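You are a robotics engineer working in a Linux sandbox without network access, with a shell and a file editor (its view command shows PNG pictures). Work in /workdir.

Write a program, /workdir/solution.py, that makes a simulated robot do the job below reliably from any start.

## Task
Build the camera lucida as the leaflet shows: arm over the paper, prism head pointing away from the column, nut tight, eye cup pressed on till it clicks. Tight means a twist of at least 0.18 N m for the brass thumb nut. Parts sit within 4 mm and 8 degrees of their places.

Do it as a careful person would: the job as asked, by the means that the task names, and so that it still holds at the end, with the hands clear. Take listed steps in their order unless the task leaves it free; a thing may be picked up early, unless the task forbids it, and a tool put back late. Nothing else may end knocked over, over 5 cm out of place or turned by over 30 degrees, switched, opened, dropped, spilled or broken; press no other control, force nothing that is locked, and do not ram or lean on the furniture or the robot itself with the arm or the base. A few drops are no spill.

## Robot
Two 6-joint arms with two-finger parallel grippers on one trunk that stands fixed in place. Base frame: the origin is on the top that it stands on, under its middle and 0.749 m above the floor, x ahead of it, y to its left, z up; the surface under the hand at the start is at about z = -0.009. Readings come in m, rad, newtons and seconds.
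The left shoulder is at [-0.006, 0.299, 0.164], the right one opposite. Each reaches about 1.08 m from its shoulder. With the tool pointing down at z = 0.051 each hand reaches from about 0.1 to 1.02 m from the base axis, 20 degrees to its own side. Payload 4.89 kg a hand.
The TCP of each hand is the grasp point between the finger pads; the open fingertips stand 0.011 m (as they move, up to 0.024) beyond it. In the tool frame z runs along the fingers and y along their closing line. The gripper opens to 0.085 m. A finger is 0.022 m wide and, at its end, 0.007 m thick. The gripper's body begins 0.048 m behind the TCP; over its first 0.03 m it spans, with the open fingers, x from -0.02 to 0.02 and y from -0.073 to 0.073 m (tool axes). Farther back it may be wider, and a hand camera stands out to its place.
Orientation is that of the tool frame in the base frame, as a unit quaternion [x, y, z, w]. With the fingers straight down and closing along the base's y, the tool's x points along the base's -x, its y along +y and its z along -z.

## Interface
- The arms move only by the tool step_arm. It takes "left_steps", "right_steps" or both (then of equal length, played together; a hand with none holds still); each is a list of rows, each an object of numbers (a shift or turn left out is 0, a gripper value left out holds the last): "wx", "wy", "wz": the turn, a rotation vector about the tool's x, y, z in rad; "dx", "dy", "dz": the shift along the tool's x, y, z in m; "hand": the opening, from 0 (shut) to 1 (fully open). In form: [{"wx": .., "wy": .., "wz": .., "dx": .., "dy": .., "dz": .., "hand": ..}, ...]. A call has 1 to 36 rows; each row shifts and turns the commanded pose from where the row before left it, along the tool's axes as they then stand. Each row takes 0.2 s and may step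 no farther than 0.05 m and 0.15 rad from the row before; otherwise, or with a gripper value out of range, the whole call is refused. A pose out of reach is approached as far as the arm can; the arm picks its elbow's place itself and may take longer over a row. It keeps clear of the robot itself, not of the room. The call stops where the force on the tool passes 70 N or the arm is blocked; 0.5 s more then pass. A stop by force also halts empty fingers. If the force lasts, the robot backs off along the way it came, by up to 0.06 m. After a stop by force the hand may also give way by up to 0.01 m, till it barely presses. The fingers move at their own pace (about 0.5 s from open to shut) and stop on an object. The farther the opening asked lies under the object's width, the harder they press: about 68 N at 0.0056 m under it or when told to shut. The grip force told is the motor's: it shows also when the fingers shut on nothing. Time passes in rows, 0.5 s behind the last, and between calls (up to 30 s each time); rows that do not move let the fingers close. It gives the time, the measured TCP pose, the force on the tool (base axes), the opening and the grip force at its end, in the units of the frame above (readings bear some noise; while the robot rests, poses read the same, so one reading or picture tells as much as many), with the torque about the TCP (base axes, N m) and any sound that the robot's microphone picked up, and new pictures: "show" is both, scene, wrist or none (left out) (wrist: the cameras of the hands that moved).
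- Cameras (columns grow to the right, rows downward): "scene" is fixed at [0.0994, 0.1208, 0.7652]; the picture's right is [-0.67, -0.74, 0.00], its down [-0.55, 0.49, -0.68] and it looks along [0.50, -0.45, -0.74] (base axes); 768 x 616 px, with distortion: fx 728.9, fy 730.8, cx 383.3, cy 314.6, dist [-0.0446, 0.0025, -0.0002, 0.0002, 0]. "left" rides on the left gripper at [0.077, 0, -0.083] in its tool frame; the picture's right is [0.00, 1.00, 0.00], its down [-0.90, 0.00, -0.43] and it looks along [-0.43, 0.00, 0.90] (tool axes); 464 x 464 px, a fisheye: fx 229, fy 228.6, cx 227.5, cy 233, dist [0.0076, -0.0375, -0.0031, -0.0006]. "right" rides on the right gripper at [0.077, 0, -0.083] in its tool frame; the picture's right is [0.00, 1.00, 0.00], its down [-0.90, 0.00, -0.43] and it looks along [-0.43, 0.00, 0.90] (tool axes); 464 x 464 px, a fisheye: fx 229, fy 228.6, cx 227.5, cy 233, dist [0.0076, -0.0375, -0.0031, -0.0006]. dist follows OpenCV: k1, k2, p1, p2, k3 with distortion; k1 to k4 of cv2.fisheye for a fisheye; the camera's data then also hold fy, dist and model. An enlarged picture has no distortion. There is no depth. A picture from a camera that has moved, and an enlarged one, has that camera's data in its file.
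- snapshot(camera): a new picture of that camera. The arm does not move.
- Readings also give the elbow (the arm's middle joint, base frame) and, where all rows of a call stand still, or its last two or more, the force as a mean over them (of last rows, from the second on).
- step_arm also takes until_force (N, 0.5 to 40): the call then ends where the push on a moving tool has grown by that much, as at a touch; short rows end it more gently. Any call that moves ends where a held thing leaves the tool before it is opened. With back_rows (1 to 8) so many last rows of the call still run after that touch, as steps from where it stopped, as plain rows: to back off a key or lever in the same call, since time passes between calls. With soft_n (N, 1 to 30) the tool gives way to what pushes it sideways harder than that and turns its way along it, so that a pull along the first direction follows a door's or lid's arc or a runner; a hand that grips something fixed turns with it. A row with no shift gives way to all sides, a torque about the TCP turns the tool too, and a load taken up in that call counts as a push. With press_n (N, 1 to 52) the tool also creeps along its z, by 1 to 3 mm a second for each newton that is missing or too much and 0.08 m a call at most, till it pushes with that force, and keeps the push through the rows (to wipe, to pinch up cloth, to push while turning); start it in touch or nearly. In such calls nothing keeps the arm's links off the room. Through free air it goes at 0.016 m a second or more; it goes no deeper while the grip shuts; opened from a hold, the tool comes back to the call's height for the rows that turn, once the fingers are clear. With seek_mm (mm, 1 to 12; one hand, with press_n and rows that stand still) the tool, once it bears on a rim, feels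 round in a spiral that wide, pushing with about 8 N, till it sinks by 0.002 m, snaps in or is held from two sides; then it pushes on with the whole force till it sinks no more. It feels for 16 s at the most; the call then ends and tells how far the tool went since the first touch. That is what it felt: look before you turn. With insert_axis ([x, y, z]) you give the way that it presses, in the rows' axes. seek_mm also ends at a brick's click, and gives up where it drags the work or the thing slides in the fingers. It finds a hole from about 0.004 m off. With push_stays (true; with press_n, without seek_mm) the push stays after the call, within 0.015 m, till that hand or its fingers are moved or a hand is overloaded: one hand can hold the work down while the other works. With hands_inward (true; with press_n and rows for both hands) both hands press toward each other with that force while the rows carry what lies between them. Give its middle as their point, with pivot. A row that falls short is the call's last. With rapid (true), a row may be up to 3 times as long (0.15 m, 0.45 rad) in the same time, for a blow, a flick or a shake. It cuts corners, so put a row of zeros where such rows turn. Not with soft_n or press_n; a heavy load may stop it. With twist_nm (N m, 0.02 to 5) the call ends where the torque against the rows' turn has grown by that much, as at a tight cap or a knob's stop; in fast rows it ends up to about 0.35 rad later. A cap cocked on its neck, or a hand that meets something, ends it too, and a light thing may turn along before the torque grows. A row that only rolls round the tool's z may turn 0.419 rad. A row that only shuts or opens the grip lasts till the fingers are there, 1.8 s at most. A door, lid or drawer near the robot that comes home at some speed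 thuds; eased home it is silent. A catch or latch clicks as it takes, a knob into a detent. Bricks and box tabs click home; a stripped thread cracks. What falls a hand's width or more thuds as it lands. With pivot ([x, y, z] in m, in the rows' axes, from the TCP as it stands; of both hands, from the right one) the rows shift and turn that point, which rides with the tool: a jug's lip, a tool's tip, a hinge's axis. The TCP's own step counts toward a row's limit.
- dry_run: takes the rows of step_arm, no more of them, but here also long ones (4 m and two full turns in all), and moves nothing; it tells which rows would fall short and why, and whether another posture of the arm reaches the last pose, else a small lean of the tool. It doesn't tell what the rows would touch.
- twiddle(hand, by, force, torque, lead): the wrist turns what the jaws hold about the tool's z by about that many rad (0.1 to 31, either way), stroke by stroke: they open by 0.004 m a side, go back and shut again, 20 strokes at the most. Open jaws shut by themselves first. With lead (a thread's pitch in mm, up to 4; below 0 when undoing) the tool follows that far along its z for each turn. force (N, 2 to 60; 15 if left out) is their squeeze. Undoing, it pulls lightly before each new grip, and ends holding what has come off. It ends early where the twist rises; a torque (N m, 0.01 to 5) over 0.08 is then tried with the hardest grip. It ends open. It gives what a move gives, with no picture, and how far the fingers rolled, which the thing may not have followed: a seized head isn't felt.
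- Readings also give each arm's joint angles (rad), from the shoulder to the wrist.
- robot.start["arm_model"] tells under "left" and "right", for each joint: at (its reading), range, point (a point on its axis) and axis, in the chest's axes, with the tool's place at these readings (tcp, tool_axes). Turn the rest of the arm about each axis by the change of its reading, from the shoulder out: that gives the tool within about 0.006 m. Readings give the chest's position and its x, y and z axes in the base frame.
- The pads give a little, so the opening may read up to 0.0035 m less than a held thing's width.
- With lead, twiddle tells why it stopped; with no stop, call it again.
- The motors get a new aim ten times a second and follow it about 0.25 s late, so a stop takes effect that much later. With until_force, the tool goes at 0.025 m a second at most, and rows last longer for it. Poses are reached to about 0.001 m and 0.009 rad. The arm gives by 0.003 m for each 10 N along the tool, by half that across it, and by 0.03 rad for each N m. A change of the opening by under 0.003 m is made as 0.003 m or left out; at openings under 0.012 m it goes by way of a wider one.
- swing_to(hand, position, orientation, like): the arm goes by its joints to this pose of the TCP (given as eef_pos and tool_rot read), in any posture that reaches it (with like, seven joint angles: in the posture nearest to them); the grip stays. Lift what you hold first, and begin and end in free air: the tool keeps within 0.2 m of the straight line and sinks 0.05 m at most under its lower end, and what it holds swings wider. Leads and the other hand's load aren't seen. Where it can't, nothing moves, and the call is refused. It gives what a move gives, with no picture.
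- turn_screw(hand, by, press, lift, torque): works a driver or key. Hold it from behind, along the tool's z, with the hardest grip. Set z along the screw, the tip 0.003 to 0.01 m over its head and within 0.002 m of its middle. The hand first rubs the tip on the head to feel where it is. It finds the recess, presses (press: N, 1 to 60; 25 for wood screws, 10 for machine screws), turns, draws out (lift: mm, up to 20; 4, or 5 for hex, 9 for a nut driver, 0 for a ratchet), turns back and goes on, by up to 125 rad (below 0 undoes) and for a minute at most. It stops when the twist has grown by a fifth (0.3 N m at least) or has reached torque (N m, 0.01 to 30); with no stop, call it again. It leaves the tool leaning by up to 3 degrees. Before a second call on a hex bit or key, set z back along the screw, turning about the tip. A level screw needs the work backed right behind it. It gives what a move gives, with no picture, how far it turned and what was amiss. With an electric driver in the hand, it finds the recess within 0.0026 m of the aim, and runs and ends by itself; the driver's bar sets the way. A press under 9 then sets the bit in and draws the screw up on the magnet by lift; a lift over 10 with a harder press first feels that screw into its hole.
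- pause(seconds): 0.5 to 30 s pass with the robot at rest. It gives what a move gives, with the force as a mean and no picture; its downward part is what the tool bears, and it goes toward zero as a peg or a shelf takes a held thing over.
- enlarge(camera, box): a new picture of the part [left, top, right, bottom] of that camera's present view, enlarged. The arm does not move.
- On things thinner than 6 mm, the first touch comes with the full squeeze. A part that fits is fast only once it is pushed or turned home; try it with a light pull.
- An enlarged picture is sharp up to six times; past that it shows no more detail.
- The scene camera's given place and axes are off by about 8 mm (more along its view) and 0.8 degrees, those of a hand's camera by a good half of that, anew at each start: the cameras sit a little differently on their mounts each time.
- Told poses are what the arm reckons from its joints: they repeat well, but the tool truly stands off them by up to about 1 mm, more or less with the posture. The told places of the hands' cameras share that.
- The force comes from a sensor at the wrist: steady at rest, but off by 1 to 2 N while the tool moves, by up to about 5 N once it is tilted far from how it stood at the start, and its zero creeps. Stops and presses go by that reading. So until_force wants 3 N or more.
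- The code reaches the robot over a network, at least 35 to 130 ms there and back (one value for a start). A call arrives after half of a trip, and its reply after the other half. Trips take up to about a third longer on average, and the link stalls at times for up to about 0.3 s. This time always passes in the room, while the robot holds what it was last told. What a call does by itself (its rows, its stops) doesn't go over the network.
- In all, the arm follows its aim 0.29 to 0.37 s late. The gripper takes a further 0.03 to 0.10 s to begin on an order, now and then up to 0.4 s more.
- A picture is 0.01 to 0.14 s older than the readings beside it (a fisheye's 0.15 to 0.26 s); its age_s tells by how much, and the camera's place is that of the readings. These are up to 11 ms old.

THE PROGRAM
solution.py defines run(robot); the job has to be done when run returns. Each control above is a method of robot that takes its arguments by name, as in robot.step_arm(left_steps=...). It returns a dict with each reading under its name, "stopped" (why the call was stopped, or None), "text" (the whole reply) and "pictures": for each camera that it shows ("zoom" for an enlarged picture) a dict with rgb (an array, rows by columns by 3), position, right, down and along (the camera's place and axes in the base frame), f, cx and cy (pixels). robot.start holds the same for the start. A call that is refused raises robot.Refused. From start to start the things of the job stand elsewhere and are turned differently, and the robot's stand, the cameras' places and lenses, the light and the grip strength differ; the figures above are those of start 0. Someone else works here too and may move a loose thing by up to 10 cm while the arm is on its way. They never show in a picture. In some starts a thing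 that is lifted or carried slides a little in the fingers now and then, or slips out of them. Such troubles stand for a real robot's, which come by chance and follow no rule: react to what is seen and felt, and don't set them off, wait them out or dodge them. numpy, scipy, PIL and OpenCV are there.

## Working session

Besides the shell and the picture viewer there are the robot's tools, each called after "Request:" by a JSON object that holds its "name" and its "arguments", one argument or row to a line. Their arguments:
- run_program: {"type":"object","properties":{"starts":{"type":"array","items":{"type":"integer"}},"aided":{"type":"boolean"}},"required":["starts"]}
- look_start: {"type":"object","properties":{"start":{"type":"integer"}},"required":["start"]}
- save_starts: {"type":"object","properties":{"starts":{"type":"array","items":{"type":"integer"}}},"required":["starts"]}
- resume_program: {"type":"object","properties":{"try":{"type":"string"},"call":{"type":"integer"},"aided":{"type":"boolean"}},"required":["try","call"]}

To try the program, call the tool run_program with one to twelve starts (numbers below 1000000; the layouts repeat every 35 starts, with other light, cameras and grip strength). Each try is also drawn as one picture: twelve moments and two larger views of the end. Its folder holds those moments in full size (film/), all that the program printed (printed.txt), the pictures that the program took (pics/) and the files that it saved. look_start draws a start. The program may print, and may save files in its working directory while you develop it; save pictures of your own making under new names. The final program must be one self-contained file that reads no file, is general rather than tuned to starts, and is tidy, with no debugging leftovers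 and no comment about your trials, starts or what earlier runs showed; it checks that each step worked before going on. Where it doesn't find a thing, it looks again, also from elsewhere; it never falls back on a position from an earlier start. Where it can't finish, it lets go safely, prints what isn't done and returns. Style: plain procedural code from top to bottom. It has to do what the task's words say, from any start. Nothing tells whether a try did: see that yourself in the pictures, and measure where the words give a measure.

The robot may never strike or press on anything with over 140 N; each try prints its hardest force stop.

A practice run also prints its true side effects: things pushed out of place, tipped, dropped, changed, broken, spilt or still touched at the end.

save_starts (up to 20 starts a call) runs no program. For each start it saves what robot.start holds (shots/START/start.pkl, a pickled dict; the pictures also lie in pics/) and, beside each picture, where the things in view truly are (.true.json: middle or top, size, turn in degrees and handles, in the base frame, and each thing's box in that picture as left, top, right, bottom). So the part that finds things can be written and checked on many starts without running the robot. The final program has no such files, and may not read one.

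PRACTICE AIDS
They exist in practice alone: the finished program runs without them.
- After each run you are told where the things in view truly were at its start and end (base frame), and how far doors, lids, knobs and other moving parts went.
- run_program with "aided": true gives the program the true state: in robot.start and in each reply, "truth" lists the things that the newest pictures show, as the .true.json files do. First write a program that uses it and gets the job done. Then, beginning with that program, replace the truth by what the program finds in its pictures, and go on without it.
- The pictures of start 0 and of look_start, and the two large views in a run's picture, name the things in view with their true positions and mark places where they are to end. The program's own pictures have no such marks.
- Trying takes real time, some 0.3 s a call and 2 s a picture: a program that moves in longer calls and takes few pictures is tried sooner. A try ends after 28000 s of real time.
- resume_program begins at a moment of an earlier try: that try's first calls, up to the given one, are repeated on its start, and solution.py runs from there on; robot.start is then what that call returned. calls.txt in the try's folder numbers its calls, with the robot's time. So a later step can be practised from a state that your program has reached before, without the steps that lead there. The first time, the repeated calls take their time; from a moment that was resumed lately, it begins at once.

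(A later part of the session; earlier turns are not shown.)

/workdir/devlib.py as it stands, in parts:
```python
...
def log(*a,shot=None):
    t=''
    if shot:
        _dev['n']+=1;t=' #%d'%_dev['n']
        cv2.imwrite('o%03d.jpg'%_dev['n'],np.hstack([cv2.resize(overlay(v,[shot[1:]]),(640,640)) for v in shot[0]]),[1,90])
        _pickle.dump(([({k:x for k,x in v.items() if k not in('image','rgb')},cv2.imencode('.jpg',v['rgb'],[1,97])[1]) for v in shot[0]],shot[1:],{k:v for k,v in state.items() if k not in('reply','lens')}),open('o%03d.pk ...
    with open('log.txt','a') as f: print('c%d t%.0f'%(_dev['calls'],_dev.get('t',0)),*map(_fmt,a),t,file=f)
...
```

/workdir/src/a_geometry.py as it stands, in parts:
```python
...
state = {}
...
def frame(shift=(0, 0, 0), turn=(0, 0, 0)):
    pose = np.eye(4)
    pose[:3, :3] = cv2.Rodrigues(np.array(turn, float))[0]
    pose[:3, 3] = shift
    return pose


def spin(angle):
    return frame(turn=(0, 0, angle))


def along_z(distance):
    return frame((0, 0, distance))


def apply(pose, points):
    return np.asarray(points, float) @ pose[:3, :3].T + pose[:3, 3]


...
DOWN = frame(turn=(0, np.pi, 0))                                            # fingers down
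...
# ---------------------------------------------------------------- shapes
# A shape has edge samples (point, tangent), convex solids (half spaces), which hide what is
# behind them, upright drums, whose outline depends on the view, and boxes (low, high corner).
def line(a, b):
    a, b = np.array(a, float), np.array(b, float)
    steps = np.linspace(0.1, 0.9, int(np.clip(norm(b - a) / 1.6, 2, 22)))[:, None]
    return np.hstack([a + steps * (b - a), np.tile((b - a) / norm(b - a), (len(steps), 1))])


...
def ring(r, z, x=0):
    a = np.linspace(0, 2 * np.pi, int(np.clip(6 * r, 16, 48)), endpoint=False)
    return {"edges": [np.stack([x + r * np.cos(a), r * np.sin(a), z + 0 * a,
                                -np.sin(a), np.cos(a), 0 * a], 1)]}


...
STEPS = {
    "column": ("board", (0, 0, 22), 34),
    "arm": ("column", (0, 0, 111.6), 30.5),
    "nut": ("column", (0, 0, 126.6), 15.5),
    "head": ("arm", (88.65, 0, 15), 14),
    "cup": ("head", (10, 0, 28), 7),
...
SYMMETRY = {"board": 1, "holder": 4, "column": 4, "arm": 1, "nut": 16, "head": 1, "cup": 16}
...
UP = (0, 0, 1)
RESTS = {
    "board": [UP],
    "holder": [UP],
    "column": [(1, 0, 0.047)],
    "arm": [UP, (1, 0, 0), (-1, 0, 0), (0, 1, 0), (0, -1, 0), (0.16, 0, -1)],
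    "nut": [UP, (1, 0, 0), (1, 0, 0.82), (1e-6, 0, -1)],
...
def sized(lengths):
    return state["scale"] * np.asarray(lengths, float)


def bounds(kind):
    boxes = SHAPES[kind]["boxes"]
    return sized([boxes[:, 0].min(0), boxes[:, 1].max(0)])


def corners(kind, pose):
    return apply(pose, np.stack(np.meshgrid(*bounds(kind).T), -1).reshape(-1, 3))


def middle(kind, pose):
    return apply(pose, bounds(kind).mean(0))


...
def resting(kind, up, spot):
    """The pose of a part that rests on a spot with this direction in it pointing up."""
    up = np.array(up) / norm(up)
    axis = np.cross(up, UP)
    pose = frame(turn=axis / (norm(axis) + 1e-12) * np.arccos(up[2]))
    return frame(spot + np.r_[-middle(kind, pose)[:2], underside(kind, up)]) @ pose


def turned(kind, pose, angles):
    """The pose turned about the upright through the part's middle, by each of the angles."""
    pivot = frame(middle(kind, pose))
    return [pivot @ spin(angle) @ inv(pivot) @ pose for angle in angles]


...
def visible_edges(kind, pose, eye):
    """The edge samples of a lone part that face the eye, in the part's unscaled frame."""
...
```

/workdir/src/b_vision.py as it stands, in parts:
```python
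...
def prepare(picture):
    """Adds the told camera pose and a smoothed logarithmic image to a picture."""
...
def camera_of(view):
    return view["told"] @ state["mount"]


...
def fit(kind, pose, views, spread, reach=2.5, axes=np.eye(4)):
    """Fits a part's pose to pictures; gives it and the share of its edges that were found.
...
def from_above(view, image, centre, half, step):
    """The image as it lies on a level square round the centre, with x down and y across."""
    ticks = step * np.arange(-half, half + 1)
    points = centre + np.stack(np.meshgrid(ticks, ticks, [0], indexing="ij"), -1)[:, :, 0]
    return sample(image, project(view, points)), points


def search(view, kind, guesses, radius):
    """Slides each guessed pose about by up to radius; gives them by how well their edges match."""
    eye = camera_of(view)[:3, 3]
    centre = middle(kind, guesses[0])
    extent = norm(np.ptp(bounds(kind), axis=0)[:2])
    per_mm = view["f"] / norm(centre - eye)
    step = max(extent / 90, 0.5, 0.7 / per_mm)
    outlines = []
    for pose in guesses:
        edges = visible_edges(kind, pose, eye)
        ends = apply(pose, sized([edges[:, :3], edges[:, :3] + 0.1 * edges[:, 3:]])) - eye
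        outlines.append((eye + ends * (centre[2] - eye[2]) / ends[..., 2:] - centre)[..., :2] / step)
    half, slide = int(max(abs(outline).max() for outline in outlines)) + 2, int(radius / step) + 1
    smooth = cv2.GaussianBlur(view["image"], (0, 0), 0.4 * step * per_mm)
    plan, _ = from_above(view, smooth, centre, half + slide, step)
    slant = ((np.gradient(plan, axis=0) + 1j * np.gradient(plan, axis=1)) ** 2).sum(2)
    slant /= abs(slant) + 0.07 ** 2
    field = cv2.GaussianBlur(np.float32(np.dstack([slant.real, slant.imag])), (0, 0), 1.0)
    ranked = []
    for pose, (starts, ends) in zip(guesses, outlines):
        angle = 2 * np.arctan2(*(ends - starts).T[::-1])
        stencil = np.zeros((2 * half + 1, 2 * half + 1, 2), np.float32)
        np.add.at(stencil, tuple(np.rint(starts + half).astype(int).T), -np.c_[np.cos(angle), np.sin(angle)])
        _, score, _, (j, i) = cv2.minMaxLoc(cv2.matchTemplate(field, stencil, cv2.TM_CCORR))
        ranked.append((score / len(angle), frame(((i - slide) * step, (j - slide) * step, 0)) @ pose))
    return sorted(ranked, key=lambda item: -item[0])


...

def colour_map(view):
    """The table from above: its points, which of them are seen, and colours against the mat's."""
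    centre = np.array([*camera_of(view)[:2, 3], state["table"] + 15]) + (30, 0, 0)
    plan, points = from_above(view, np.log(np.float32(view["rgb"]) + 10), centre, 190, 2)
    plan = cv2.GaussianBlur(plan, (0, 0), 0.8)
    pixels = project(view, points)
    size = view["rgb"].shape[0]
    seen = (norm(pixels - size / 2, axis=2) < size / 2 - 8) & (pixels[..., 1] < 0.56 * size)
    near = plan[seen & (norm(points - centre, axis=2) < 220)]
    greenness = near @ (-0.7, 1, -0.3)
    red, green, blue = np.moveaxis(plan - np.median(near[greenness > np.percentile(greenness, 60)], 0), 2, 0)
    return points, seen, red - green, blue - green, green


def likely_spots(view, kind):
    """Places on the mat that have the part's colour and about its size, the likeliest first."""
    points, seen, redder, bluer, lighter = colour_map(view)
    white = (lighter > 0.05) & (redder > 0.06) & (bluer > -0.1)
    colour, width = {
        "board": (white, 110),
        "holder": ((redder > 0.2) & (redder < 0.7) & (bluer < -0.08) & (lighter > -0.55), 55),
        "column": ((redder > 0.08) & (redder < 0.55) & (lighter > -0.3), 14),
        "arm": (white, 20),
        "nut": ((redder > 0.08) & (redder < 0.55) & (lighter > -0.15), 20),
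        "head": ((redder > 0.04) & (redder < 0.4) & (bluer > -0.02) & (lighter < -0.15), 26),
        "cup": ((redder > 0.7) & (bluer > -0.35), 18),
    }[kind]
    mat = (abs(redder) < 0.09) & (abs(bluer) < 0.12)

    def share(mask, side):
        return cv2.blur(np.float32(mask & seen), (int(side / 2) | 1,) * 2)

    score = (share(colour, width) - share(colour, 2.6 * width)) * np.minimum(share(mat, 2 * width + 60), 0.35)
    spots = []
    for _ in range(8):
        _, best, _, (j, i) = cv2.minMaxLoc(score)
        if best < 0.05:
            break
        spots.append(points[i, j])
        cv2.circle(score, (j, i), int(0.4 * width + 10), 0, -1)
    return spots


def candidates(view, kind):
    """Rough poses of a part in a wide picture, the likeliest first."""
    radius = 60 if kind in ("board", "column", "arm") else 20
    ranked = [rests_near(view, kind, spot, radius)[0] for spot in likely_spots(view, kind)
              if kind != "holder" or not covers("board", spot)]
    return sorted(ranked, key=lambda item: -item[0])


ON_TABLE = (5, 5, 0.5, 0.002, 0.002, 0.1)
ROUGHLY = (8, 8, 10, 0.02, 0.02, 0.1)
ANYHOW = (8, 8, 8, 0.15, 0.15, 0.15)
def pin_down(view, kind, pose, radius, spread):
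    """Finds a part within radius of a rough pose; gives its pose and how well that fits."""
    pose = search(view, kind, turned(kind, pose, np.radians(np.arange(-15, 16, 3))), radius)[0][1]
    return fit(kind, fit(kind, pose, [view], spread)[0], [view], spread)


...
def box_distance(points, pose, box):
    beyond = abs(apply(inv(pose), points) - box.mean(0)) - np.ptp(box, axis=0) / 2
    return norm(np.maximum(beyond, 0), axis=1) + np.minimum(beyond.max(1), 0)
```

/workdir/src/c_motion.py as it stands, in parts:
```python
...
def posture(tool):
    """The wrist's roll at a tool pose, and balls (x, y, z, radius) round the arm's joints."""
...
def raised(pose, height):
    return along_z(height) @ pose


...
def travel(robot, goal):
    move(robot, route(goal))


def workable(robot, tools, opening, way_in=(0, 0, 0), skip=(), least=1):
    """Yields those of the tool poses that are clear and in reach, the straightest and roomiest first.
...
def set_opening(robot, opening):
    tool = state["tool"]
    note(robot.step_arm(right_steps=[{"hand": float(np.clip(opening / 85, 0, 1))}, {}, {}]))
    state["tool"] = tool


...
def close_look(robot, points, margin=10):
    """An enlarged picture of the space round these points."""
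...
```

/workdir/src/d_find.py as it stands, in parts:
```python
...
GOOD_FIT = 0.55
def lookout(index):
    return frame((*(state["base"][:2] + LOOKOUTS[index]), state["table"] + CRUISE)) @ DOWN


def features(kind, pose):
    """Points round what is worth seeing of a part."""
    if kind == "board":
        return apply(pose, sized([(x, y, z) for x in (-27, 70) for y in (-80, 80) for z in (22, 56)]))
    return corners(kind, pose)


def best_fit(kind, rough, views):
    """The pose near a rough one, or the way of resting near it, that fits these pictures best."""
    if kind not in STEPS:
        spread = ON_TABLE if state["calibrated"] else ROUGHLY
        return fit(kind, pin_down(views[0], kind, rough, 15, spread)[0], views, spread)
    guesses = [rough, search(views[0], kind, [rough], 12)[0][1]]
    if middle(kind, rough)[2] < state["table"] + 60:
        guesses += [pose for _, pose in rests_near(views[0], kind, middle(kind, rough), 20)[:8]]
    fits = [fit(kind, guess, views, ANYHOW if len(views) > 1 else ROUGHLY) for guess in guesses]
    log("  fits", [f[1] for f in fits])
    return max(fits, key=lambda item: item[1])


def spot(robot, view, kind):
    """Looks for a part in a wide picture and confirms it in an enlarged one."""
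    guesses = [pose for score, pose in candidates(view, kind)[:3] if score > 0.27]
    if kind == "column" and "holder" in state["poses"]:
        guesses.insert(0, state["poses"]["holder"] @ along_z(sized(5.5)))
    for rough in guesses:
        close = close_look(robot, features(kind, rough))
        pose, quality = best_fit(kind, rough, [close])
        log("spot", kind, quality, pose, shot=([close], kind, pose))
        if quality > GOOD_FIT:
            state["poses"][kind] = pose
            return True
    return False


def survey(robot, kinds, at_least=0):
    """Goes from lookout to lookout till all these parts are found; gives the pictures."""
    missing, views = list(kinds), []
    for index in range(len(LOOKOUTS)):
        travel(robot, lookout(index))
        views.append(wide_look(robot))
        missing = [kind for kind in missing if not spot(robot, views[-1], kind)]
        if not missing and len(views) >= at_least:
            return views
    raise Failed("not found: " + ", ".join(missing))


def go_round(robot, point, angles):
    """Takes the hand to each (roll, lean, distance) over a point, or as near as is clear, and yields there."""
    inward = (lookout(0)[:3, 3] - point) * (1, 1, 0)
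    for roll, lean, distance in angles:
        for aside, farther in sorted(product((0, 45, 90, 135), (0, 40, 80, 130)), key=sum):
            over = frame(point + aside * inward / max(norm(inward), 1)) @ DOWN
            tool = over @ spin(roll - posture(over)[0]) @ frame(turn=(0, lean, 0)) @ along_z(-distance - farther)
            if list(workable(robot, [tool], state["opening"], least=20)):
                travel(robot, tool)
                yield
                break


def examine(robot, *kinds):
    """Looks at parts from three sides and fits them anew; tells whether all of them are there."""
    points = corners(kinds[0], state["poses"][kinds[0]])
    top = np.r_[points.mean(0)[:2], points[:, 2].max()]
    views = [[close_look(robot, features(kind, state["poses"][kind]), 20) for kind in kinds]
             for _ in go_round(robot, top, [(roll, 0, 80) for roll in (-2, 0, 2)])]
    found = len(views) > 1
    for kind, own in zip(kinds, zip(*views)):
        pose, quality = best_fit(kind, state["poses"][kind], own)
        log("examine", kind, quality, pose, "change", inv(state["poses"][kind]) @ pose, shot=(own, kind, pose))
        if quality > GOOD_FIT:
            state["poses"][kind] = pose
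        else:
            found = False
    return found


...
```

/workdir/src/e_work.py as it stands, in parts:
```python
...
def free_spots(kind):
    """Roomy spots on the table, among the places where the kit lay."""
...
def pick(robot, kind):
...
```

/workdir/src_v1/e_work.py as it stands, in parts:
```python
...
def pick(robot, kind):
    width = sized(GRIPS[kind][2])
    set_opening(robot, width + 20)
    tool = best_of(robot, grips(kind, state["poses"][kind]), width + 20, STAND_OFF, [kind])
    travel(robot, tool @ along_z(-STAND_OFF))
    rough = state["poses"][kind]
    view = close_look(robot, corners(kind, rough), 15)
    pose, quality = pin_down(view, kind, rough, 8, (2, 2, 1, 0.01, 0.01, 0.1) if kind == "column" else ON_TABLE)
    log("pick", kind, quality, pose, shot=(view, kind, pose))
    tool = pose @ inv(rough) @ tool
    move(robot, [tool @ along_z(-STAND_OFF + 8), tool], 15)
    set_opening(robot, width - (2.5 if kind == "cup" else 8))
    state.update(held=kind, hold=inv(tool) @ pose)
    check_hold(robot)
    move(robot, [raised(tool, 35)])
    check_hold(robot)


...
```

View /workdir/m1.png

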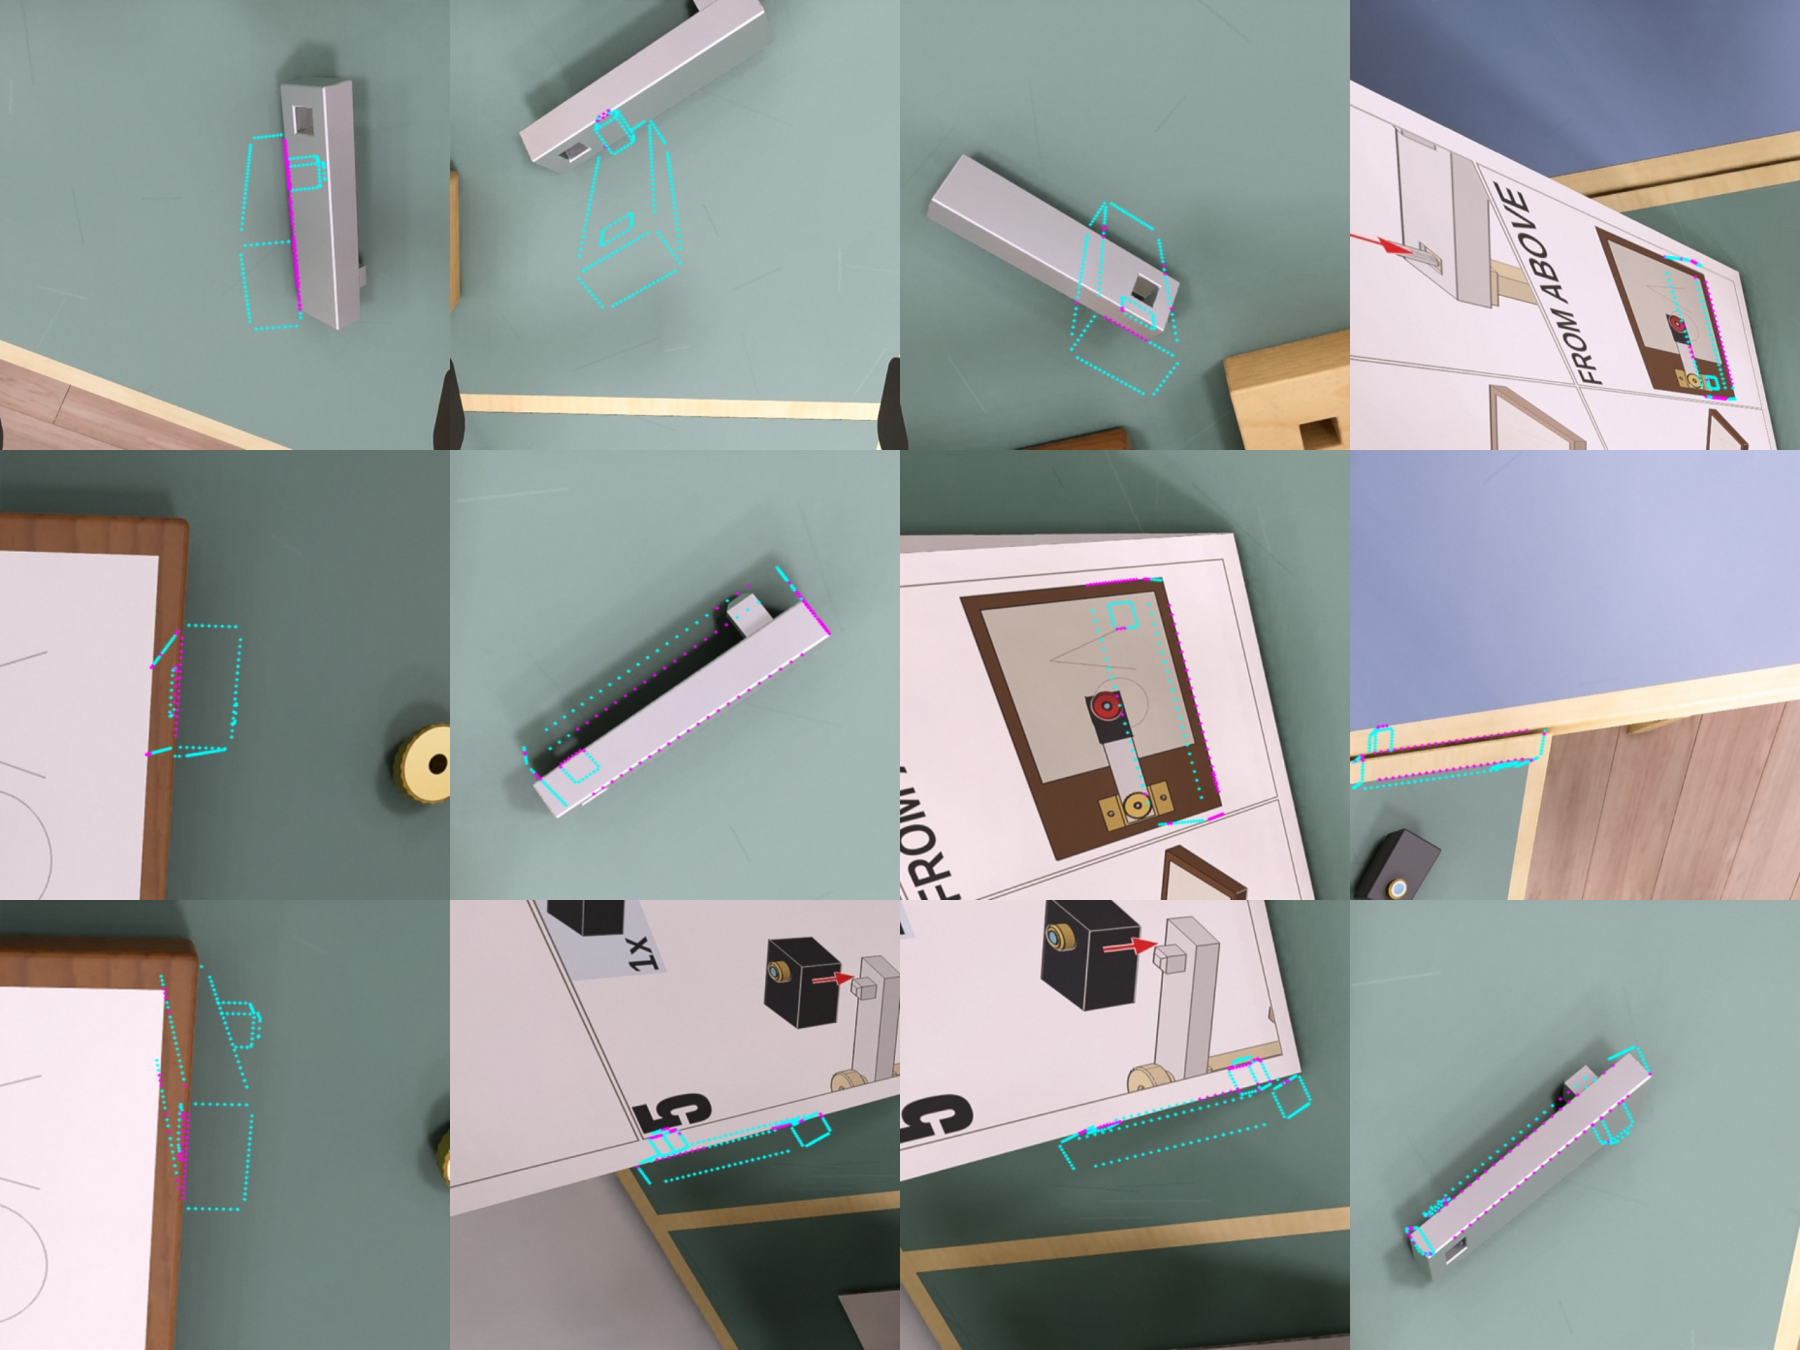

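```bash
cd /workdir && python3 - <<'E'
p='/workdir/src/a_geometry.py'; s=open(p).read()
s=s.replace("# A shape has edge samples (point, tangent),","# A shape has edge samples (point, stretch of edge),")
s=s.replace("np.tile((b - a) / norm(b - a), (len(steps), 1))","np.tile((b - a) / len(steps), (len(steps), 1))")
s=s.replace('''    return {"edges": [np.stack([x + r * np.cos(a), r * np.sin(a), z + 0 * a,
                                -np.sin(a), np.cos(a), 0 * a], 1)]}''','''    u, v = r * np.cos(a), r * np.sin(a)
    return {"edges": [np.stack([x + u, v, z + 0 * a, -v * a[1], u * a[1], 0 * a], 1)]}''')
open(p,'w').write(s)

p='/workdir/src/b_vision.py'; s=open(p).read()
a=s.index('def search'); b=s.index('def colour_map')
s=s[:a]+'''def search(views, kind, guesses, radius):
    """Slides each guessed pose about by up to radius; gives them with scores, the best match first."""
    centre = middle(kind, guesses[0])
    extent = norm(np.ptp(bounds(kind), axis=0))
    eyes = [camera_of(view)[:3, 3] for view in views]
    per_mm = views[0]["f"] / norm(centre - eyes[0])
    step = max(extent / 90, 0.8, 0.7 / per_mm)
    half, slide = int(0.65 * extent / step), int(radius / step) + 1
    fields = []
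    for view in views:
        smooth = cv2.GaussianBlur(view["image"], (0, 0), 0.4 * step * per_mm)
        plan, _ = from_above(view, smooth, centre, half + slide, step)
        slant = ((np.gradient(plan, axis=0) + 1j * np.gradient(plan, axis=1)) ** 2).sum(2)
        slant /= abs(slant) + 0.07 ** 2
        fields.append(cv2.GaussianBlur(np.float32(np.dstack([slant.real, slant.imag])), (0, 0), 1.0))
    ranked = []
    for pose in guesses:
        match, length = 0, 0
        for eye, field in zip(eyes, fields):
            edges = visible_edges(kind, pose, eye)
            rays = apply(pose, sized([edges[:, :3], edges[:, :3] + edges[:, 3:]])) - eye
            starts, ends = (eye + rays * (centre[2] - eye[2]) / rays[..., 2:] - centre)[..., :2] / step
            strokes = (ends - starts) @ (1, 1j) + 1e-9
            strokes *= -strokes / abs(strokes)
            stencil = np.zeros((2 * half + 1, 2 * half + 1, 2), np.float32)
            cells = np.clip(np.rint(starts + half), 0, 2 * half).astype(int)
            np.add.at(stencil, tuple(cells.T), np.c_[strokes.real, strokes.imag])
            match += cv2.matchTemplate(field, stencil, cv2.TM_CCORR)
            length += abs(strokes).sum()
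        _, score, _, (j, i) = cv2.minMaxLoc(match)
        ranked.append((score / length, frame(((i - slide) * step, (j - slide) * step, 0)) @ pose, length))
    return sorted(ranked, key=lambda item: -item[0])


def ways_round(kind, pose):
    """The pose and those that look different when it is turned about the upright."""
    repeats = SYMMETRY[kind] if abs(pose[2, 2]) > 0.99 else 1
    step = np.radians(10 if np.ptp(corners(kind, pose)[:, :2], axis=0).max() < 60 else 4)
    return turned(kind, pose, [0] if repeats > 4 else np.arange(0, 2 * np.pi / repeats, step))


def distance_to(kind, spot):
    """How far a spot on the table is from a part; below 0 under it."""
    return box_distance([(*spot[:2], state["table"] + 10)], state["poses"][kind], bounds(kind))[0]


'''+s[b:]
s=s.replace('''        "column": ((redder > 0.08) & (redder < 0.55) & (lighter > -0.3), 14),
''','')
a=s.index('def candidates'); b=s.index('ON_TABLE =')
s=s[:a]+'''def candidates(view, kind):
    """Rough poses of an upright part in a wide picture, the likeliest first."""
    spots = [np.r_[spot[:2], state["table"]] for spot in likely_spots(view, kind)
             if kind == "board" or "board" not in state["poses"] or distance_to("board", spot) > 0]
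    radius = 60 if kind in ("board", "arm") else 20
    ranked = [search([view], kind, ways_round(kind, resting(kind, UP, spot)), radius)[0] for spot in spots]
    return [item[1] for item in sorted(ranked, key=lambda item: -item[0])[:3] if item[0] > 0.25]


'''+s[b:]
s=s.replace('search(view, kind, turned','search([view], kind, turned')
open(p,'w').write(s)

p='/workdir/src/d_find.py'; s=open(p).read()
a=s.index('def best_fit'); b=s.index('def survey')
s=s[:a]+'''def spot(robot, view, kind):
    """Looks for an upright part in a wide picture and confirms it in an enlarged one."""
    if kind != "column":
        guesses = candidates(view, kind)
    else:
        guesses = [in_holder()] if "holder" in state["poses"] else []
    for rough in guesses:
        close = close_look(robot, features(kind, rough))
        pose, quality = max((pin_down(close, kind, way, 15, ON_TABLE if state["calibrated"] else ROUGHLY)
                             for way in turned(kind, rough, (0, np.pi))), key=lambda item: item[1])
        log("spot", kind, quality, pose, shot=([close], kind, pose))
        if quality > GOOD_FIT:
            state["poses"][kind] = pose
            return True
    return False


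def in_holder():
    return state["poses"]["holder"] @ along_z(sized(6.5))


'''+s[b:]
s=s.replace('''            tool = over @ spin(roll - posture(over)[0]) @ frame(turn=(0, lean, 0)) @ along_z(-distance - farther)
''','''            back = frame((0.45 * max(distance + farther - 80, 0), 0, -distance - farther))
            tool = over @ spin(roll - posture(over)[0]) @ frame(turn=(0, lean, 0)) @ back
''')
s=s.replace('''        pose, quality = best_fit(kind, state["poses"][kind], own)
''','''        rough = state["poses"][kind]
        guesses = [rough] + [search(own, kind, [raised(rough, up)], 8)[0][1] for up in (-3, 0, 3)]
        pose, quality = max((fit(kind, guess, own, ON_TABLE if kind == "board" else ANYHOW)
                             for guess in guesses[::1 + (kind == "board")]), key=lambda item: item[1])
''')
open(p,'w').write(s)
E
cat > r3.py <<'E'
NAMES=dict(column='brass column',arm='prism arm',nut='brass thumb nut',head='prism head',cup='eye cup')
def _pack(v): return ({k:x for k,x in v.items() if k not in('image','rgb')},cv2.imencode('.png',v['rgb'])[1])
def work(robot):
    rng=np.random.default_rng()
    def wides():
        out=[];tr={}
        for i in range(3):
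            travel(robot,lookout(i)); r=robot.snapshot(camera='right'); v=prepare(r['pictures']['right']); state['tool']=v['tool']; out.append(_pack(v))
            tr.update({t['name']:t for t in r['truth']})
        return out,tr
    old,_=wides()
    for kind in STEPS:
        try:
            examine(robot,kind); pick(robot,kind)
            b=state['poses']['board']
            P=apply(b,sized((rng.uniform(30,200),rng.uniform(-110,40),0))) if rng.random()<.5 else free_spots(kind)[0]
            if kind=='column' and rng.random()<.6: P=state['poses']['holder'][:3,3]+np.r_[rng.normal(size=2)*15,0]
            t=frame(P+(0,0,rng.uniform(120,170)+60*(kind=='column')))@DOWN@spin(rng.uniform(-2,2))
            a=rng.uniform(0,6.28); t2=t@frame(turn=np.r_[np.cos(a),np.sin(a),0]*rng.uniform(.3,.9)*(.4 if kind=='column' else 1))
            travel(robot,next(workable(robot,[t2],30,least=15),t))
        except Failed as e: log('FAILED',kind,str(e))
        set_opening(robot,85); state['held']=None; state['poses'].pop(kind); robot.pause(seconds=2)
        new,tr=wides()
        t=tr.get(NAMES[kind]); log('truth',kind,str(t))
        if t and t['centre'][2]>-.05:
            spot_=np.r_[1e3*np.array(t['centre'][:2])+rng.uniform(-25,25,2),state['table']]
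            R=norm(np.ptp(bounds(kind),axis=0))/2+45
            pts=spot_+np.array([(R,0,15),(-R,0,15),(0,R,15),(0,-R,15)])
            views=[_pack(close_look(robot,pts)) for _ in go_round(robot,spot_+(0,0,15),[(r,0,170 if kind in('arm','column') else 110) for r in(-2,0,2)])]
            _pickle.dump(dict(kind=kind,spot=spot_,truth=t,views=views,old=old,new=new,state={k:v for k,v in state.items() if k not in('reply','lens')}),open('drop_%s.pkl'%kind,'wb'))
            state['poses'][kind]=resting(kind,RESTS[kind][0],np.r_[1e3*np.array(t['centre'][:2]),state['table']])
        else: state['poses'][kind]=frame((0,0,-500))
        old=new
def options(kind):
    for free in free_spots(kind):
        yield turned(kind, resting(kind, UP, free), np.radians(range(0, 360, 30))), 0, 1.3
E
python3 build.py r3.py
```

```text
(no output)
```

Request:
{"name": "run_program", "arguments": {
  "starts": [1,3,4,5,6,7,9,10],
  "aided": true
}}

```text
start 1: the program ran to its end; ended at 514 s after 258 calls; force stops 0; side effects: cl arm was dropped, not set down; cl nut was dropped, not set down; picture: runs/018_start1/film.png
truly, at the start (base frame, m): lucida board middle [0.457, -0.489, 0.021], turned 176.0 degrees; brass column middle [0.663, -0.578, 0.069], turned 147.0 degrees; prism arm middle [0.614, -0.347, 0.008], turned -103.0 degrees; prism head middle [0.252, -0.262, 0.011], turned -152.0 degrees; brass thumb nut middle [0.243, -0.561, 0.001], turned -179.0 degrees; eye cup middle [0.504, -0.35, 0.002], turned -72.0 degrees; leaflet middle [0.451, -0.75, 0.124], turned 174.0 degrees
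truly, at the end (base frame, m): lucida board middle [0.457, -0.489, 0.021], turned 176.0 degrees; brass column middle [0.727, -0.54, 0.004], turned 47.0 degrees; prism arm middle [0.582, -0.35, 0.006], turned -123.0 degrees; prism head middle [0.475, -0.228, 0.015], turned 30.0 degrees; brass thumb nut middle [0.458, -0.516, 0.023], turned -47.0 degrees; eye cup middle [0.502, -0.334, 0.002], turned -70.0 degrees; column holder middle [0.663, -0.579, 0.007], turned 147.0 degrees; black thumb nut middle [0.817, -0.378, 0.001], turned 173.0 degrees; grid pane middle [0.836, -0.521, 0.049], turned -97.0 degrees; black thumb nut middle [0.88, -0.396, 0.001], turned 173.0 degrees; pane holder middle [0.834, -0.521, 0.005], turned 173.0 degrees; leaflet middle [0.451, -0.75, 0.124], turned 174.0 degrees

start 3: the program crashed; ended at 63 s after 48 calls; force stops 0; side effects: none; picture: runs/018_start3/film.png
truly, at the start (base frame, m): lucida board middle [0.566, -0.324, 0.02], turned 17.0 degrees; brass column middle [0.763, -0.289, 0.066], turned -178.0 degrees; prism arm middle [0.541, -0.125, 0.007], turned -122.0 degrees; prism head middle [0.388, -0.346, 0.01], turned 42.0 degrees; brass thumb nut middle [0.399, -0.423, 0.001], turned -54.0 degrees; eye cup middle [0.364, -0.255, 0.001], turned 76.0 degrees; leaflet middle [0.592, -0.547, 0.134], turned -170.0 degrees
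truly, at the end (base frame, m): lucida board middle [0.566, -0.324, 0.02], turned 17.0 degrees; brass column middle [0.763, -0.289, 0.066], turned -178.0 degrees; prism arm middle [0.541, -0.125, 0.007], turned -122.0 degrees; prism head middle [0.388, -0.346, 0.01], turned 42.0 degrees; brass thumb nut middle [0.399, -0.423, 0.001], turned -54.0 degrees; eye cup middle [0.364, -0.255, 0.001], turned 76.0 degrees; leaflet middle [0.592, -0.547, 0.134], turned -170.0 degrees; column holder middle [0.763, -0.289, 0.006], turned -178.0 degrees; grid pane middle [0.939, -0.265, 0.05], turned -81.0 degrees; pane holder middle [0.938, -0.265, 0.005], turned -171.0 degrees
Traceback (most recent call last):
  File "solution.py", line 1059, in run
    get_ready(robot)
    ~~~~~~~~~^^^^^^^
  File "solution.py", line 1042, in get_ready
    state["leaflets"] = find_leaflets(survey(robot, ["board", "holder", "column"], 3))
                                      ~~~~~~^^^^^^^^^^^^^^^^^^^^^^^^^^^^^^^^^^^^^^^^^
  File "solution.py", line 711, in survey
    raise Failed("not found: " + ", ".join(missing))
<run_path>.Failed: not found: column

During handling of the above exception, another exception occurred:

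Traceback (most recent call last):
  File "solution.py", line 1151, in run
    _run(_Spy(robot))
    ~~~~^^^^^^^^^^^^^
  File "solution.py", line 1062, in run
    get_ready(robot)
    ~~~~~~~~~^^^^^^^
  File "solution.py", line 1042, in get_ready
    state["leaflets"] = find_leaflets(survey(robot, ["board", "holder", "column"], 3))
                                      ~~~~~~^^^^^^^^^^^^^^^^^^^^^^^^^^^^^^^^^^^^^^^^^
  File "solution.py", line 711, in survey
    raise Failed("not found: " + ", ".join(missing))
<run_path>.Failed: not found: column

start 4: the program crashed; ended at 67 s after 52 calls; force stops 0; side effects: none; picture: runs/018_start4/film.png
truly, at the start (base frame, m): lucida board middle [0.414, -0.398, 0.018], turned -17.0 degrees; brass column middle [0.68, -0.554, 0.066], turned 168.0 degrees; prism arm middle [0.733, -0.412, 0.005], turned -110.0 degrees; prism head middle [0.257, -0.247, 0.008], turned -90.0 degrees; brass thumb nut middle [0.244, -0.359, -0.002], turned 40.0 degrees; eye cup middle [0.269, -0.307, -0.001], turned -152.0 degrees; leaflet middle [0.377, -0.704, 0.128], turned 166.0 degrees; column holder middle [0.68, -0.554, 0.004], turned 168.0 degrees; grid pane middle [0.829, -0.528, 0.046], turned -99.0 degrees
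truly, at the end (base frame, m): lucida board middle [0.414, -0.398, 0.018], turned -17.0 degrees; brass column middle [0.68, -0.554, 0.066], turned 168.0 degrees; prism arm middle [0.733, -0.412, 0.005], turned -110.0 degrees; prism head middle [0.257, -0.247, 0.008], turned -90.0 degrees; brass thumb nut middle [0.244, -0.359, -0.002], turned 40.0 degrees; eye cup middle [0.269, -0.307, -0.001], turned -152.0 degrees; column holder middle [0.68, -0.554, 0.004], turned 168.0 degrees; grid pane middle [0.829, -0.528, 0.046], turned -99.0 degrees; pane holder middle [0.827, -0.528, 0.002], turned 171.0 degrees; black thumb nut middle [0.816, -0.384, -0.002], turned 171.0 degrees; black thumb nut middle [0.878, -0.405, -0.002], turned 171.0 degrees; leaflet middle [0.377, -0.704, 0.128], turned 166.0 degrees; grid frame base middle [1.003, -0.537, 0.002], turned 171.0 degrees
Traceback (most recent call last):
  File "solution.py", line 1059, in run
    get_ready(robot)
    ~~~~~~~~~^^^^^^^
  File "solution.py", line 1042, in get_ready
    state["leaflets"] = find_leaflets(survey(robot, ["board", "holder", "column"], 3))
                                      ~~~~~~^^^^^^^^^^^^^^^^^^^^^^^^^^^^^^^^^^^^^^^^^
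  File "solution.py", line 711, in survey
    raise Failed("not found: " + ", ".join(missing))
<run_path>.Failed: not found: column

During handling of the above exception, another exception occurred:

Traceback (most recent call last):
  File "solution.py", line 1151, in run
    _run(_Spy(robot))
    ~~~~^^^^^^^^^^^^^
  File "solution.py", line 1062, in run
    get_ready(robot)
    ~~~~~~~~~^^^^^^^
  File "solution.py", line 1042, in get_ready
    state["leaflets"] = find_leaflets(survey(robot, ["board", "holder", "column"], 3))
                                      ~~~~~~^^^^^^^^^^^^^^^^^^^^^^^^^^^^^^^^^^^^^^^^^
  File "solution.py", line 711, in survey
    raise Failed("not found: " + ", ".join(missing))
<run_path>.Failed: not found: column

start 5: the program ran to its end; ended at 588 s after 283 calls; force stops 0; side effects: none; picture: runs/018_start5/film.png
truly, at the start (base frame, m): lucida board middle [0.47, -0.448, 0.018], turned 174.0 degrees; brass column middle [0.664, -0.481, 0.064], turned 157.0 degrees; prism arm middle [0.62, -0.331, 0.005], turned 12.0 degrees; prism head middle [0.509, -0.324, 0.008], turned 88.0 degrees; brass thumb nut middle [0.627, -0.403, -0.001], turned 18.0 degrees; eye cup middle [0.25, -0.338, 0.0], turned 24.0 degrees; leaflet middle [0.414, -0.695, 0.119], turned 163.0 degrees; column holder middle [0.664, -0.481, 0.005], turned 157.0 degrees; grid pane middle [0.844, -0.51, 0.053], turned -100.0 degrees; pane holder middle [0.842, -0.509, 0.004], turned 170.0 degrees; black thumb nut middle [0.831, -0.366, -0.001], turned 170.0 degrees
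truly, at the end (base frame, m): lucida board middle [0.376, -0.454, 0.018], turned 176.0 degrees; brass column middle [0.696, -0.361, 0.001], turned -59.0 degrees; prism arm middle [0.193, -0.479, 0.004], turned -139.0 degrees; prism head middle [0.233, -0.378, 0.008], turned -9.0 degrees; brass thumb nut middle [0.627, -0.403, -0.001], turned 18.0 degrees; eye cup middle [0.507, -0.457, 0.003], turned 91.0 degrees; column holder middle [0.664, -0.481, 0.005], turned 157.0 degrees; leaflet middle [0.414, -0.695, 0.119], turned 163.0 degrees; grid pane middle [0.844, -0.51, 0.053], turned -100.0 degrees; pane holder middle [0.842, -0.509, 0.004], turned 170.0 degrees

start 6: the program ran to its end; ended at 510 s after 245 calls; force stops 0; side effects: none; picture: runs/018_start6/film.png
truly, at the start (base frame, m): lucida board middle [0.304, -0.37, 0.021], turned 94.0 degrees; brass column middle [0.546, -0.398, 0.068], turned -162.0 degrees; prism arm middle [0.66, -0.325, 0.008], turned 132.0 degrees; prism head middle [0.556, -0.291, 0.011], turned 139.0 degrees; brass thumb nut middle [0.443, -0.418, 0.002], turned -29.0 degrees; eye cup middle [0.185, -0.333, 0.003], turned 34.0 degrees; leaflet middle [0.429, -0.696, 0.136], turned -176.0 degrees; column holder middle [0.546, -0.398, 0.008], turned -162.0 degrees; grid pane middle [0.784, -0.451, 0.049], turned -92.0 degrees; pane holder middle [0.783, -0.451, 0.006], turned 178.0 degrees; black thumb nut middle [0.753, -0.309, 0.002], turned 178.0 degrees
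truly, at the end (base frame, m): lucida board middle [0.303, -0.37, 0.021], turned 93.0 degrees; brass column middle [0.446, -0.391, 0.014], turned 14.0 degrees; prism arm middle [0.272, -0.233, 0.022], turned 109.0 degrees; prism head middle [0.357, -0.325, 0.032], turned 169.0 degrees; brass thumb nut middle [0.411, -0.433, 0.005], turned -96.0 degrees; eye cup middle [0.569, -0.343, 0.006], turned 38.0 degrees; column holder middle [0.547, -0.398, 0.008], turned -162.0 degrees; black thumb nut middle [0.753, -0.309, 0.002], turned 178.0 degrees; grid pane middle [0.784, -0.451, 0.049], turned -92.0 degrees; black thumb nut middle [0.818, -0.322, 0.002], turned 178.0 degrees; pane holder middle [0.783, -0.451, 0.006], turned 178.0 degrees; top rail middle [0.963, -0.313, 0.002], turned 180.0 degrees; grid frame base middle [0.958, -0.437, 0.006], turned 178.0 degrees; leaflet middle [0.429, -0.696, 0.136], turned -176.0 degrees

start 7: the program crashed; ended at 91 s after 62 calls; force stops 0; side effects: none; picture: runs/018_start7/film.png
truly, at the start (base frame, m): lucida board middle [0.582, -0.329, 0.024], turned -166.0 degrees; brass column middle [0.773, -0.23, 0.072], turned -168.0 degrees; prism arm middle [0.778, -0.103, 0.01], turned -97.0 degrees; prism head middle [0.315, -0.166, 0.013], turned 29.0 degrees; brass thumb nut middle [0.551, -0.163, 0.004], turned -29.0 degrees; eye cup middle [0.629, -0.151, 0.005], turned -111.0 degrees; leaflet middle [0.539, -0.547, 0.12], turned -169.0 degrees
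truly, at the end (base frame, m): lucida board middle [0.582, -0.329, 0.024], turned -166.0 degrees; brass column middle [0.773, -0.23, 0.072], turned -168.0 degrees; prism arm middle [0.778, -0.103, 0.01], turned -97.0 degrees; prism head middle [0.315, -0.166, 0.013], turned 29.0 degrees; brass thumb nut middle [0.551, -0.163, 0.004], turned -29.0 degrees; eye cup middle [0.629, -0.151, 0.005], turned -111.0 degrees; leaflet middle [0.539, -0.547, 0.12], turned -169.0 degrees; column holder middle [0.773, -0.23, 0.01], turned -168.0 degrees; grid pane middle [0.932, -0.26, 0.051], turned -80.0 degrees; pane holder middle [0.93, -0.26, 0.008], turned -170.0 degrees
Traceback (most recent call last):
  File "solution.py", line 1059, in run
    get_ready(robot)
    ~~~~~~~~~^^^^^^^
  File "solution.py", line 1043, in get_ready
    calibrate(robot)
    ~~~~~~~~~^^^^^^^
  File "solution.py", line 780, in calibrate
    raise Failed("the pictures of the board do not agree")
<run_path>.Failed: the pictures of the board do not agree

During handling of the above exception, another exception occurred:

Traceback (most recent call last):
  File "solution.py", line 1151, in run
    _run(_Spy(robot))
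    ~~~~^^^^^^^^^^^^^
  File "solution.py", line 1062, in run
    get_ready(robot)
    ~~~~~~~~~^^^^^^^
  File "solution.py", line 1042, in get_ready
    state["leaflets"] = find_leaflets(survey(robot, ["board", "holder", "column"], 3))
                                      ~~~~~~^^^^^^^^^^^^^^^^^^^^^^^^^^^^^^^^^^^^^^^^^
  File "solution.py", line 711, in survey
    raise Failed("not found: " + ", ".join(missing))
<run_path>.Failed: not found: column

start 9: the program ran to its end; ended at 514 s after 243 calls; force stops 0; side effects: none; picture: runs/018_start9/film.png
truly, at the start (base frame, m): lucida board middle [0.385, -0.522, 0.018], turned -17.0 degrees; brass column middle [0.554, -0.615, 0.063], turned -166.0 degrees; prism arm middle [0.642, -0.354, 0.006], turned 168.0 degrees; prism head middle [0.198, -0.446, 0.008], turned -72.0 degrees; brass thumb nut middle [0.444, -0.383, 0.0], turned 97.0 degrees; eye cup middle [0.519, -0.388, 0.0], turned 68.0 degrees; leaflet middle [0.377, -0.79, 0.136], turned 158.0 degrees
truly, at the end (base frame, m): lucida board middle [0.385, -0.522, 0.018], turned -18.0 degrees; brass column middle [0.477, -0.639, 0.002], turned 171.0 degrees; prism arm middle [0.489, -0.713, 0.003], turned 165.0 degrees; prism head middle [0.512, -0.606, 0.016], turned 180.0 degrees; brass thumb nut middle [0.299, -0.559, 0.02], turned 154.0 degrees; eye cup middle [0.636, -0.464, 0.0], turned -115.0 degrees; black thumb nut middle [0.757, -0.454, 0.0], turned 167.0 degrees; grid pane middle [0.763, -0.598, 0.049], turned -103.0 degrees; black thumb nut middle [0.818, -0.477, 0.0], turned 167.0 degrees; pane holder middle [0.761, -0.598, 0.004], turned 167.0 degrees; column holder middle [0.561, -0.615, 0.005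], turned -166.0 degrees; top rail middle [0.963, -0.494, 0.0], turned 169.0 degrees; grid frame base middle [0.936, -0.616, 0.002], turned 167.0 degrees; leaflet middle [0.377, -0.791, 0.136], turned 158.0 degrees; leaflet middle [0.881, -0.864, 0.136], turned 167.0 degrees

start 10: the program crashed; ended at 62 s after 49 calls; force stops 0; side effects: none; picture: runs/018_start10/film.png
truly, at the start (base frame, m): lucida board middle [0.582, -0.32, 0.026], turned -83.0 degrees; brass column middle [0.746, -0.352, 0.073], turned 161.0 degrees; prism arm middle [0.757, -0.177, 0.014], turned -155.0 degrees; prism head middle [0.338, -0.237, 0.016], turned 52.0 degrees; brass thumb nut middle [0.609, -0.143, 0.007], turned 175.0 degrees; eye cup middle [0.438, -0.264, 0.008], turned 95.0 degrees; leaflet middle [0.55, -0.565, 0.139], turned -176.0 degrees
truly, at the end (base frame, m): lucida board middle [0.582, -0.32, 0.026], turned -83.0 degrees; brass column middle [0.746, -0.352, 0.073], turned 161.0 degrees; prism arm middle [0.757, -0.177, 0.014], turned -155.0 degrees; prism head middle [0.338, -0.237, 0.016], turned 52.0 degrees; brass thumb nut middle [0.609, -0.143, 0.007], turned 175.0 degrees; eye cup middle [0.438, -0.264, 0.008], turned 95.0 degrees; leaflet middle [0.55, -0.565, 0.139], turned -176.0 degrees; column holder middle [0.746, -0.352, 0.013], turned 161.0 degrees; grid pane middle [0.913, -0.314, 0.061], turned -83.0 degrees; pane holder middle [0.911, -0.314, 0.012], turned -173.0 degrees
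Traceback (most recent call last):
  File "solution.py", line 1059, in run
    get_ready(robot)
    ~~~~~~~~~^^^^^^^
  File "solution.py", line 1042, in get_ready
    state["leaflets"] = find_leaflets(survey(robot, ["board", "holder", "column"], 3))
                                      ~~~~~~^^^^^^^^^^^^^^^^^^^^^^^^^^^^^^^^^^^^^^^^^
  File "solution.py", line 711, in survey
    raise Failed("not found: " + ", ".join(missing))
<run_path>.Failed: not found: column

During handling of the above exception, another exception occurred:

Traceback (most recent call last):
  File "solution.py", line 1151, in run
    _run(_Spy(robot))
    ~~~~^^^^^^^^^^^^^
  File "solution.py", line 1062, in run
    get_ready(robot)
    ~~~~~~~~~^^^^^^^
  File "solution.py", line 1042, in get_ready
    state["leaflets"] = find_leaflets(survey(robot, ["board", "holder", "column"], 3))
                                      ~~~~~~^^^^^^^^^^^^^^^^^^^^^^^^^^^^^^^^^^^^^^^^^
  File "solution.py", line 711, in survey
    raise Failed("not found: " + ", ".join(missing))
<run_path>.Failed: not found: column
```

```bash
cd /workdir; for d in runs/018_*; do echo $d; grep -E "FAILED|truth" $d/log.txt | sed -E "s/'name.*'centre'//; s/'size.*'yaw'//; s/, 'box.*//" | cut -c1-150; done
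```

```text
runs/018_start1
c85 t146 truth column {: [0.727, -0.54, 0.004], : 47.0, 'tilt': 87, 'foot_top_z': [-0.011, 0.019]} 
c125 t238 truth arm {: [0.582, -0.35, 0.006], : -123.0, 'tilt': 90, 'foot_top_z': [-0.006, 0.019]} 
c173 t326 truth nut {: [0.458, -0.516, 0.023], : -47.0, 'tilt': 0, 'foot_top_z': [0.015, 0.031]} 
c212 t413 truth head {: [0.475, -0.228, 0.015], : 30.0, 'tilt': 90, 'foot_top_z': [-0.006, 0.037]} 
c241 t478 FAILED cup it slipped out of the fingers 
c249 t493 truth cup {: [0.502, -0.334, 0.002], : -70.0, 'tilt': 0, 'foot_top_z': [-0.006, 0.01]} 
runs/018_start10
c25 t33 FAILED not found: column 
runs/018_start3
c25 t34 FAILED not found: column 
runs/018_start4
c27 t36 FAILED not found: column 
runs/018_start5
c33 t63 FAILED the board was not seen well enough to calibrate the camera 
c111 t212 truth column {: [0.696, -0.361, 0.001], : -59.0, 'tilt': 87, 'foot_top_z': [-0.013, 0.016]} 
c149 t303 truth arm {: [0.199, -0.471, 0.004], : -136.0, 'tilt': 90, 'foot_top_z': [-0.008, 0.016]} 
c177 t367 FAILED nut the fingers met something on their way to it 
c185 t386 truth nut {: [0.627, -0.403, -0.001], : 18.0, 'tilt': 0, 'foot_top_z': [-0.008, 0.007]} 
c224 t472 truth head {: [0.233, -0.378, 0.008], : -9.0, 'tilt': 0, 'foot_top_z': [-0.008, 0.025]} 
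c274 t568 truth cup {: [0.507, -0.457, 0.003], : 91.0, 'tilt': 83, 'foot_top_z': [-0.015, 0.021]} 
runs/018_start6
c81 t150 truth column {: [0.446, -0.391, 0.014], : 14.0, 'tilt': 103, 'foot_top_z': [-0.012, 0.04]} 
c120 t237 truth arm {: [0.272, -0.233, 0.022], : 109.0, 'tilt': 15, 'foot_top_z': [-0.005, 0.049]} 
c145 t292 FAILED nut it has been moved 
c153 t310 truth nut {: [0.411, -0.433, 0.005], : -96.0, 'tilt': 41, 'foot_top_z': [-0.011, 0.021]} 
c192 t397 truth head {: [0.357, -0.325, 0.032], : 169.0, 'tilt': 146, 'foot_top_z': [0.01, 0.054]} 
c236 t489 truth cup {: [0.569, -0.343, 0.006], : 38.0, 'tilt': 83, 'foot_top_z': [-0.012, 0.024]} 
runs/018_start7
c38 t61 FAILED the pictures of the board do not agree 
runs/018_start9
c82 t154 truth column {: [0.482, -0.639, 0.002], : 167.0, 'tilt': 87, 'foot_top_z': [-0.012, 0.016]} 
c121 t244 truth arm {: [0.489, -0.712, 0.003], : 165.0, 'tilt': 168, 'foot_top_z': [-0.02, 0.027]} 
c160 t334 truth nut None 
c195 t399 truth head {: [0.512, -0.606, 0.016], : 180.0, 'tilt': 123, 'foot_top_z': [-0.011, 0.043]} 
c234 t493 truth cup {: [0.636, -0.464, 0.0], : -115.0, 'tilt': 0, 'foot_top_z': [-0.008, 0.008]} 
```

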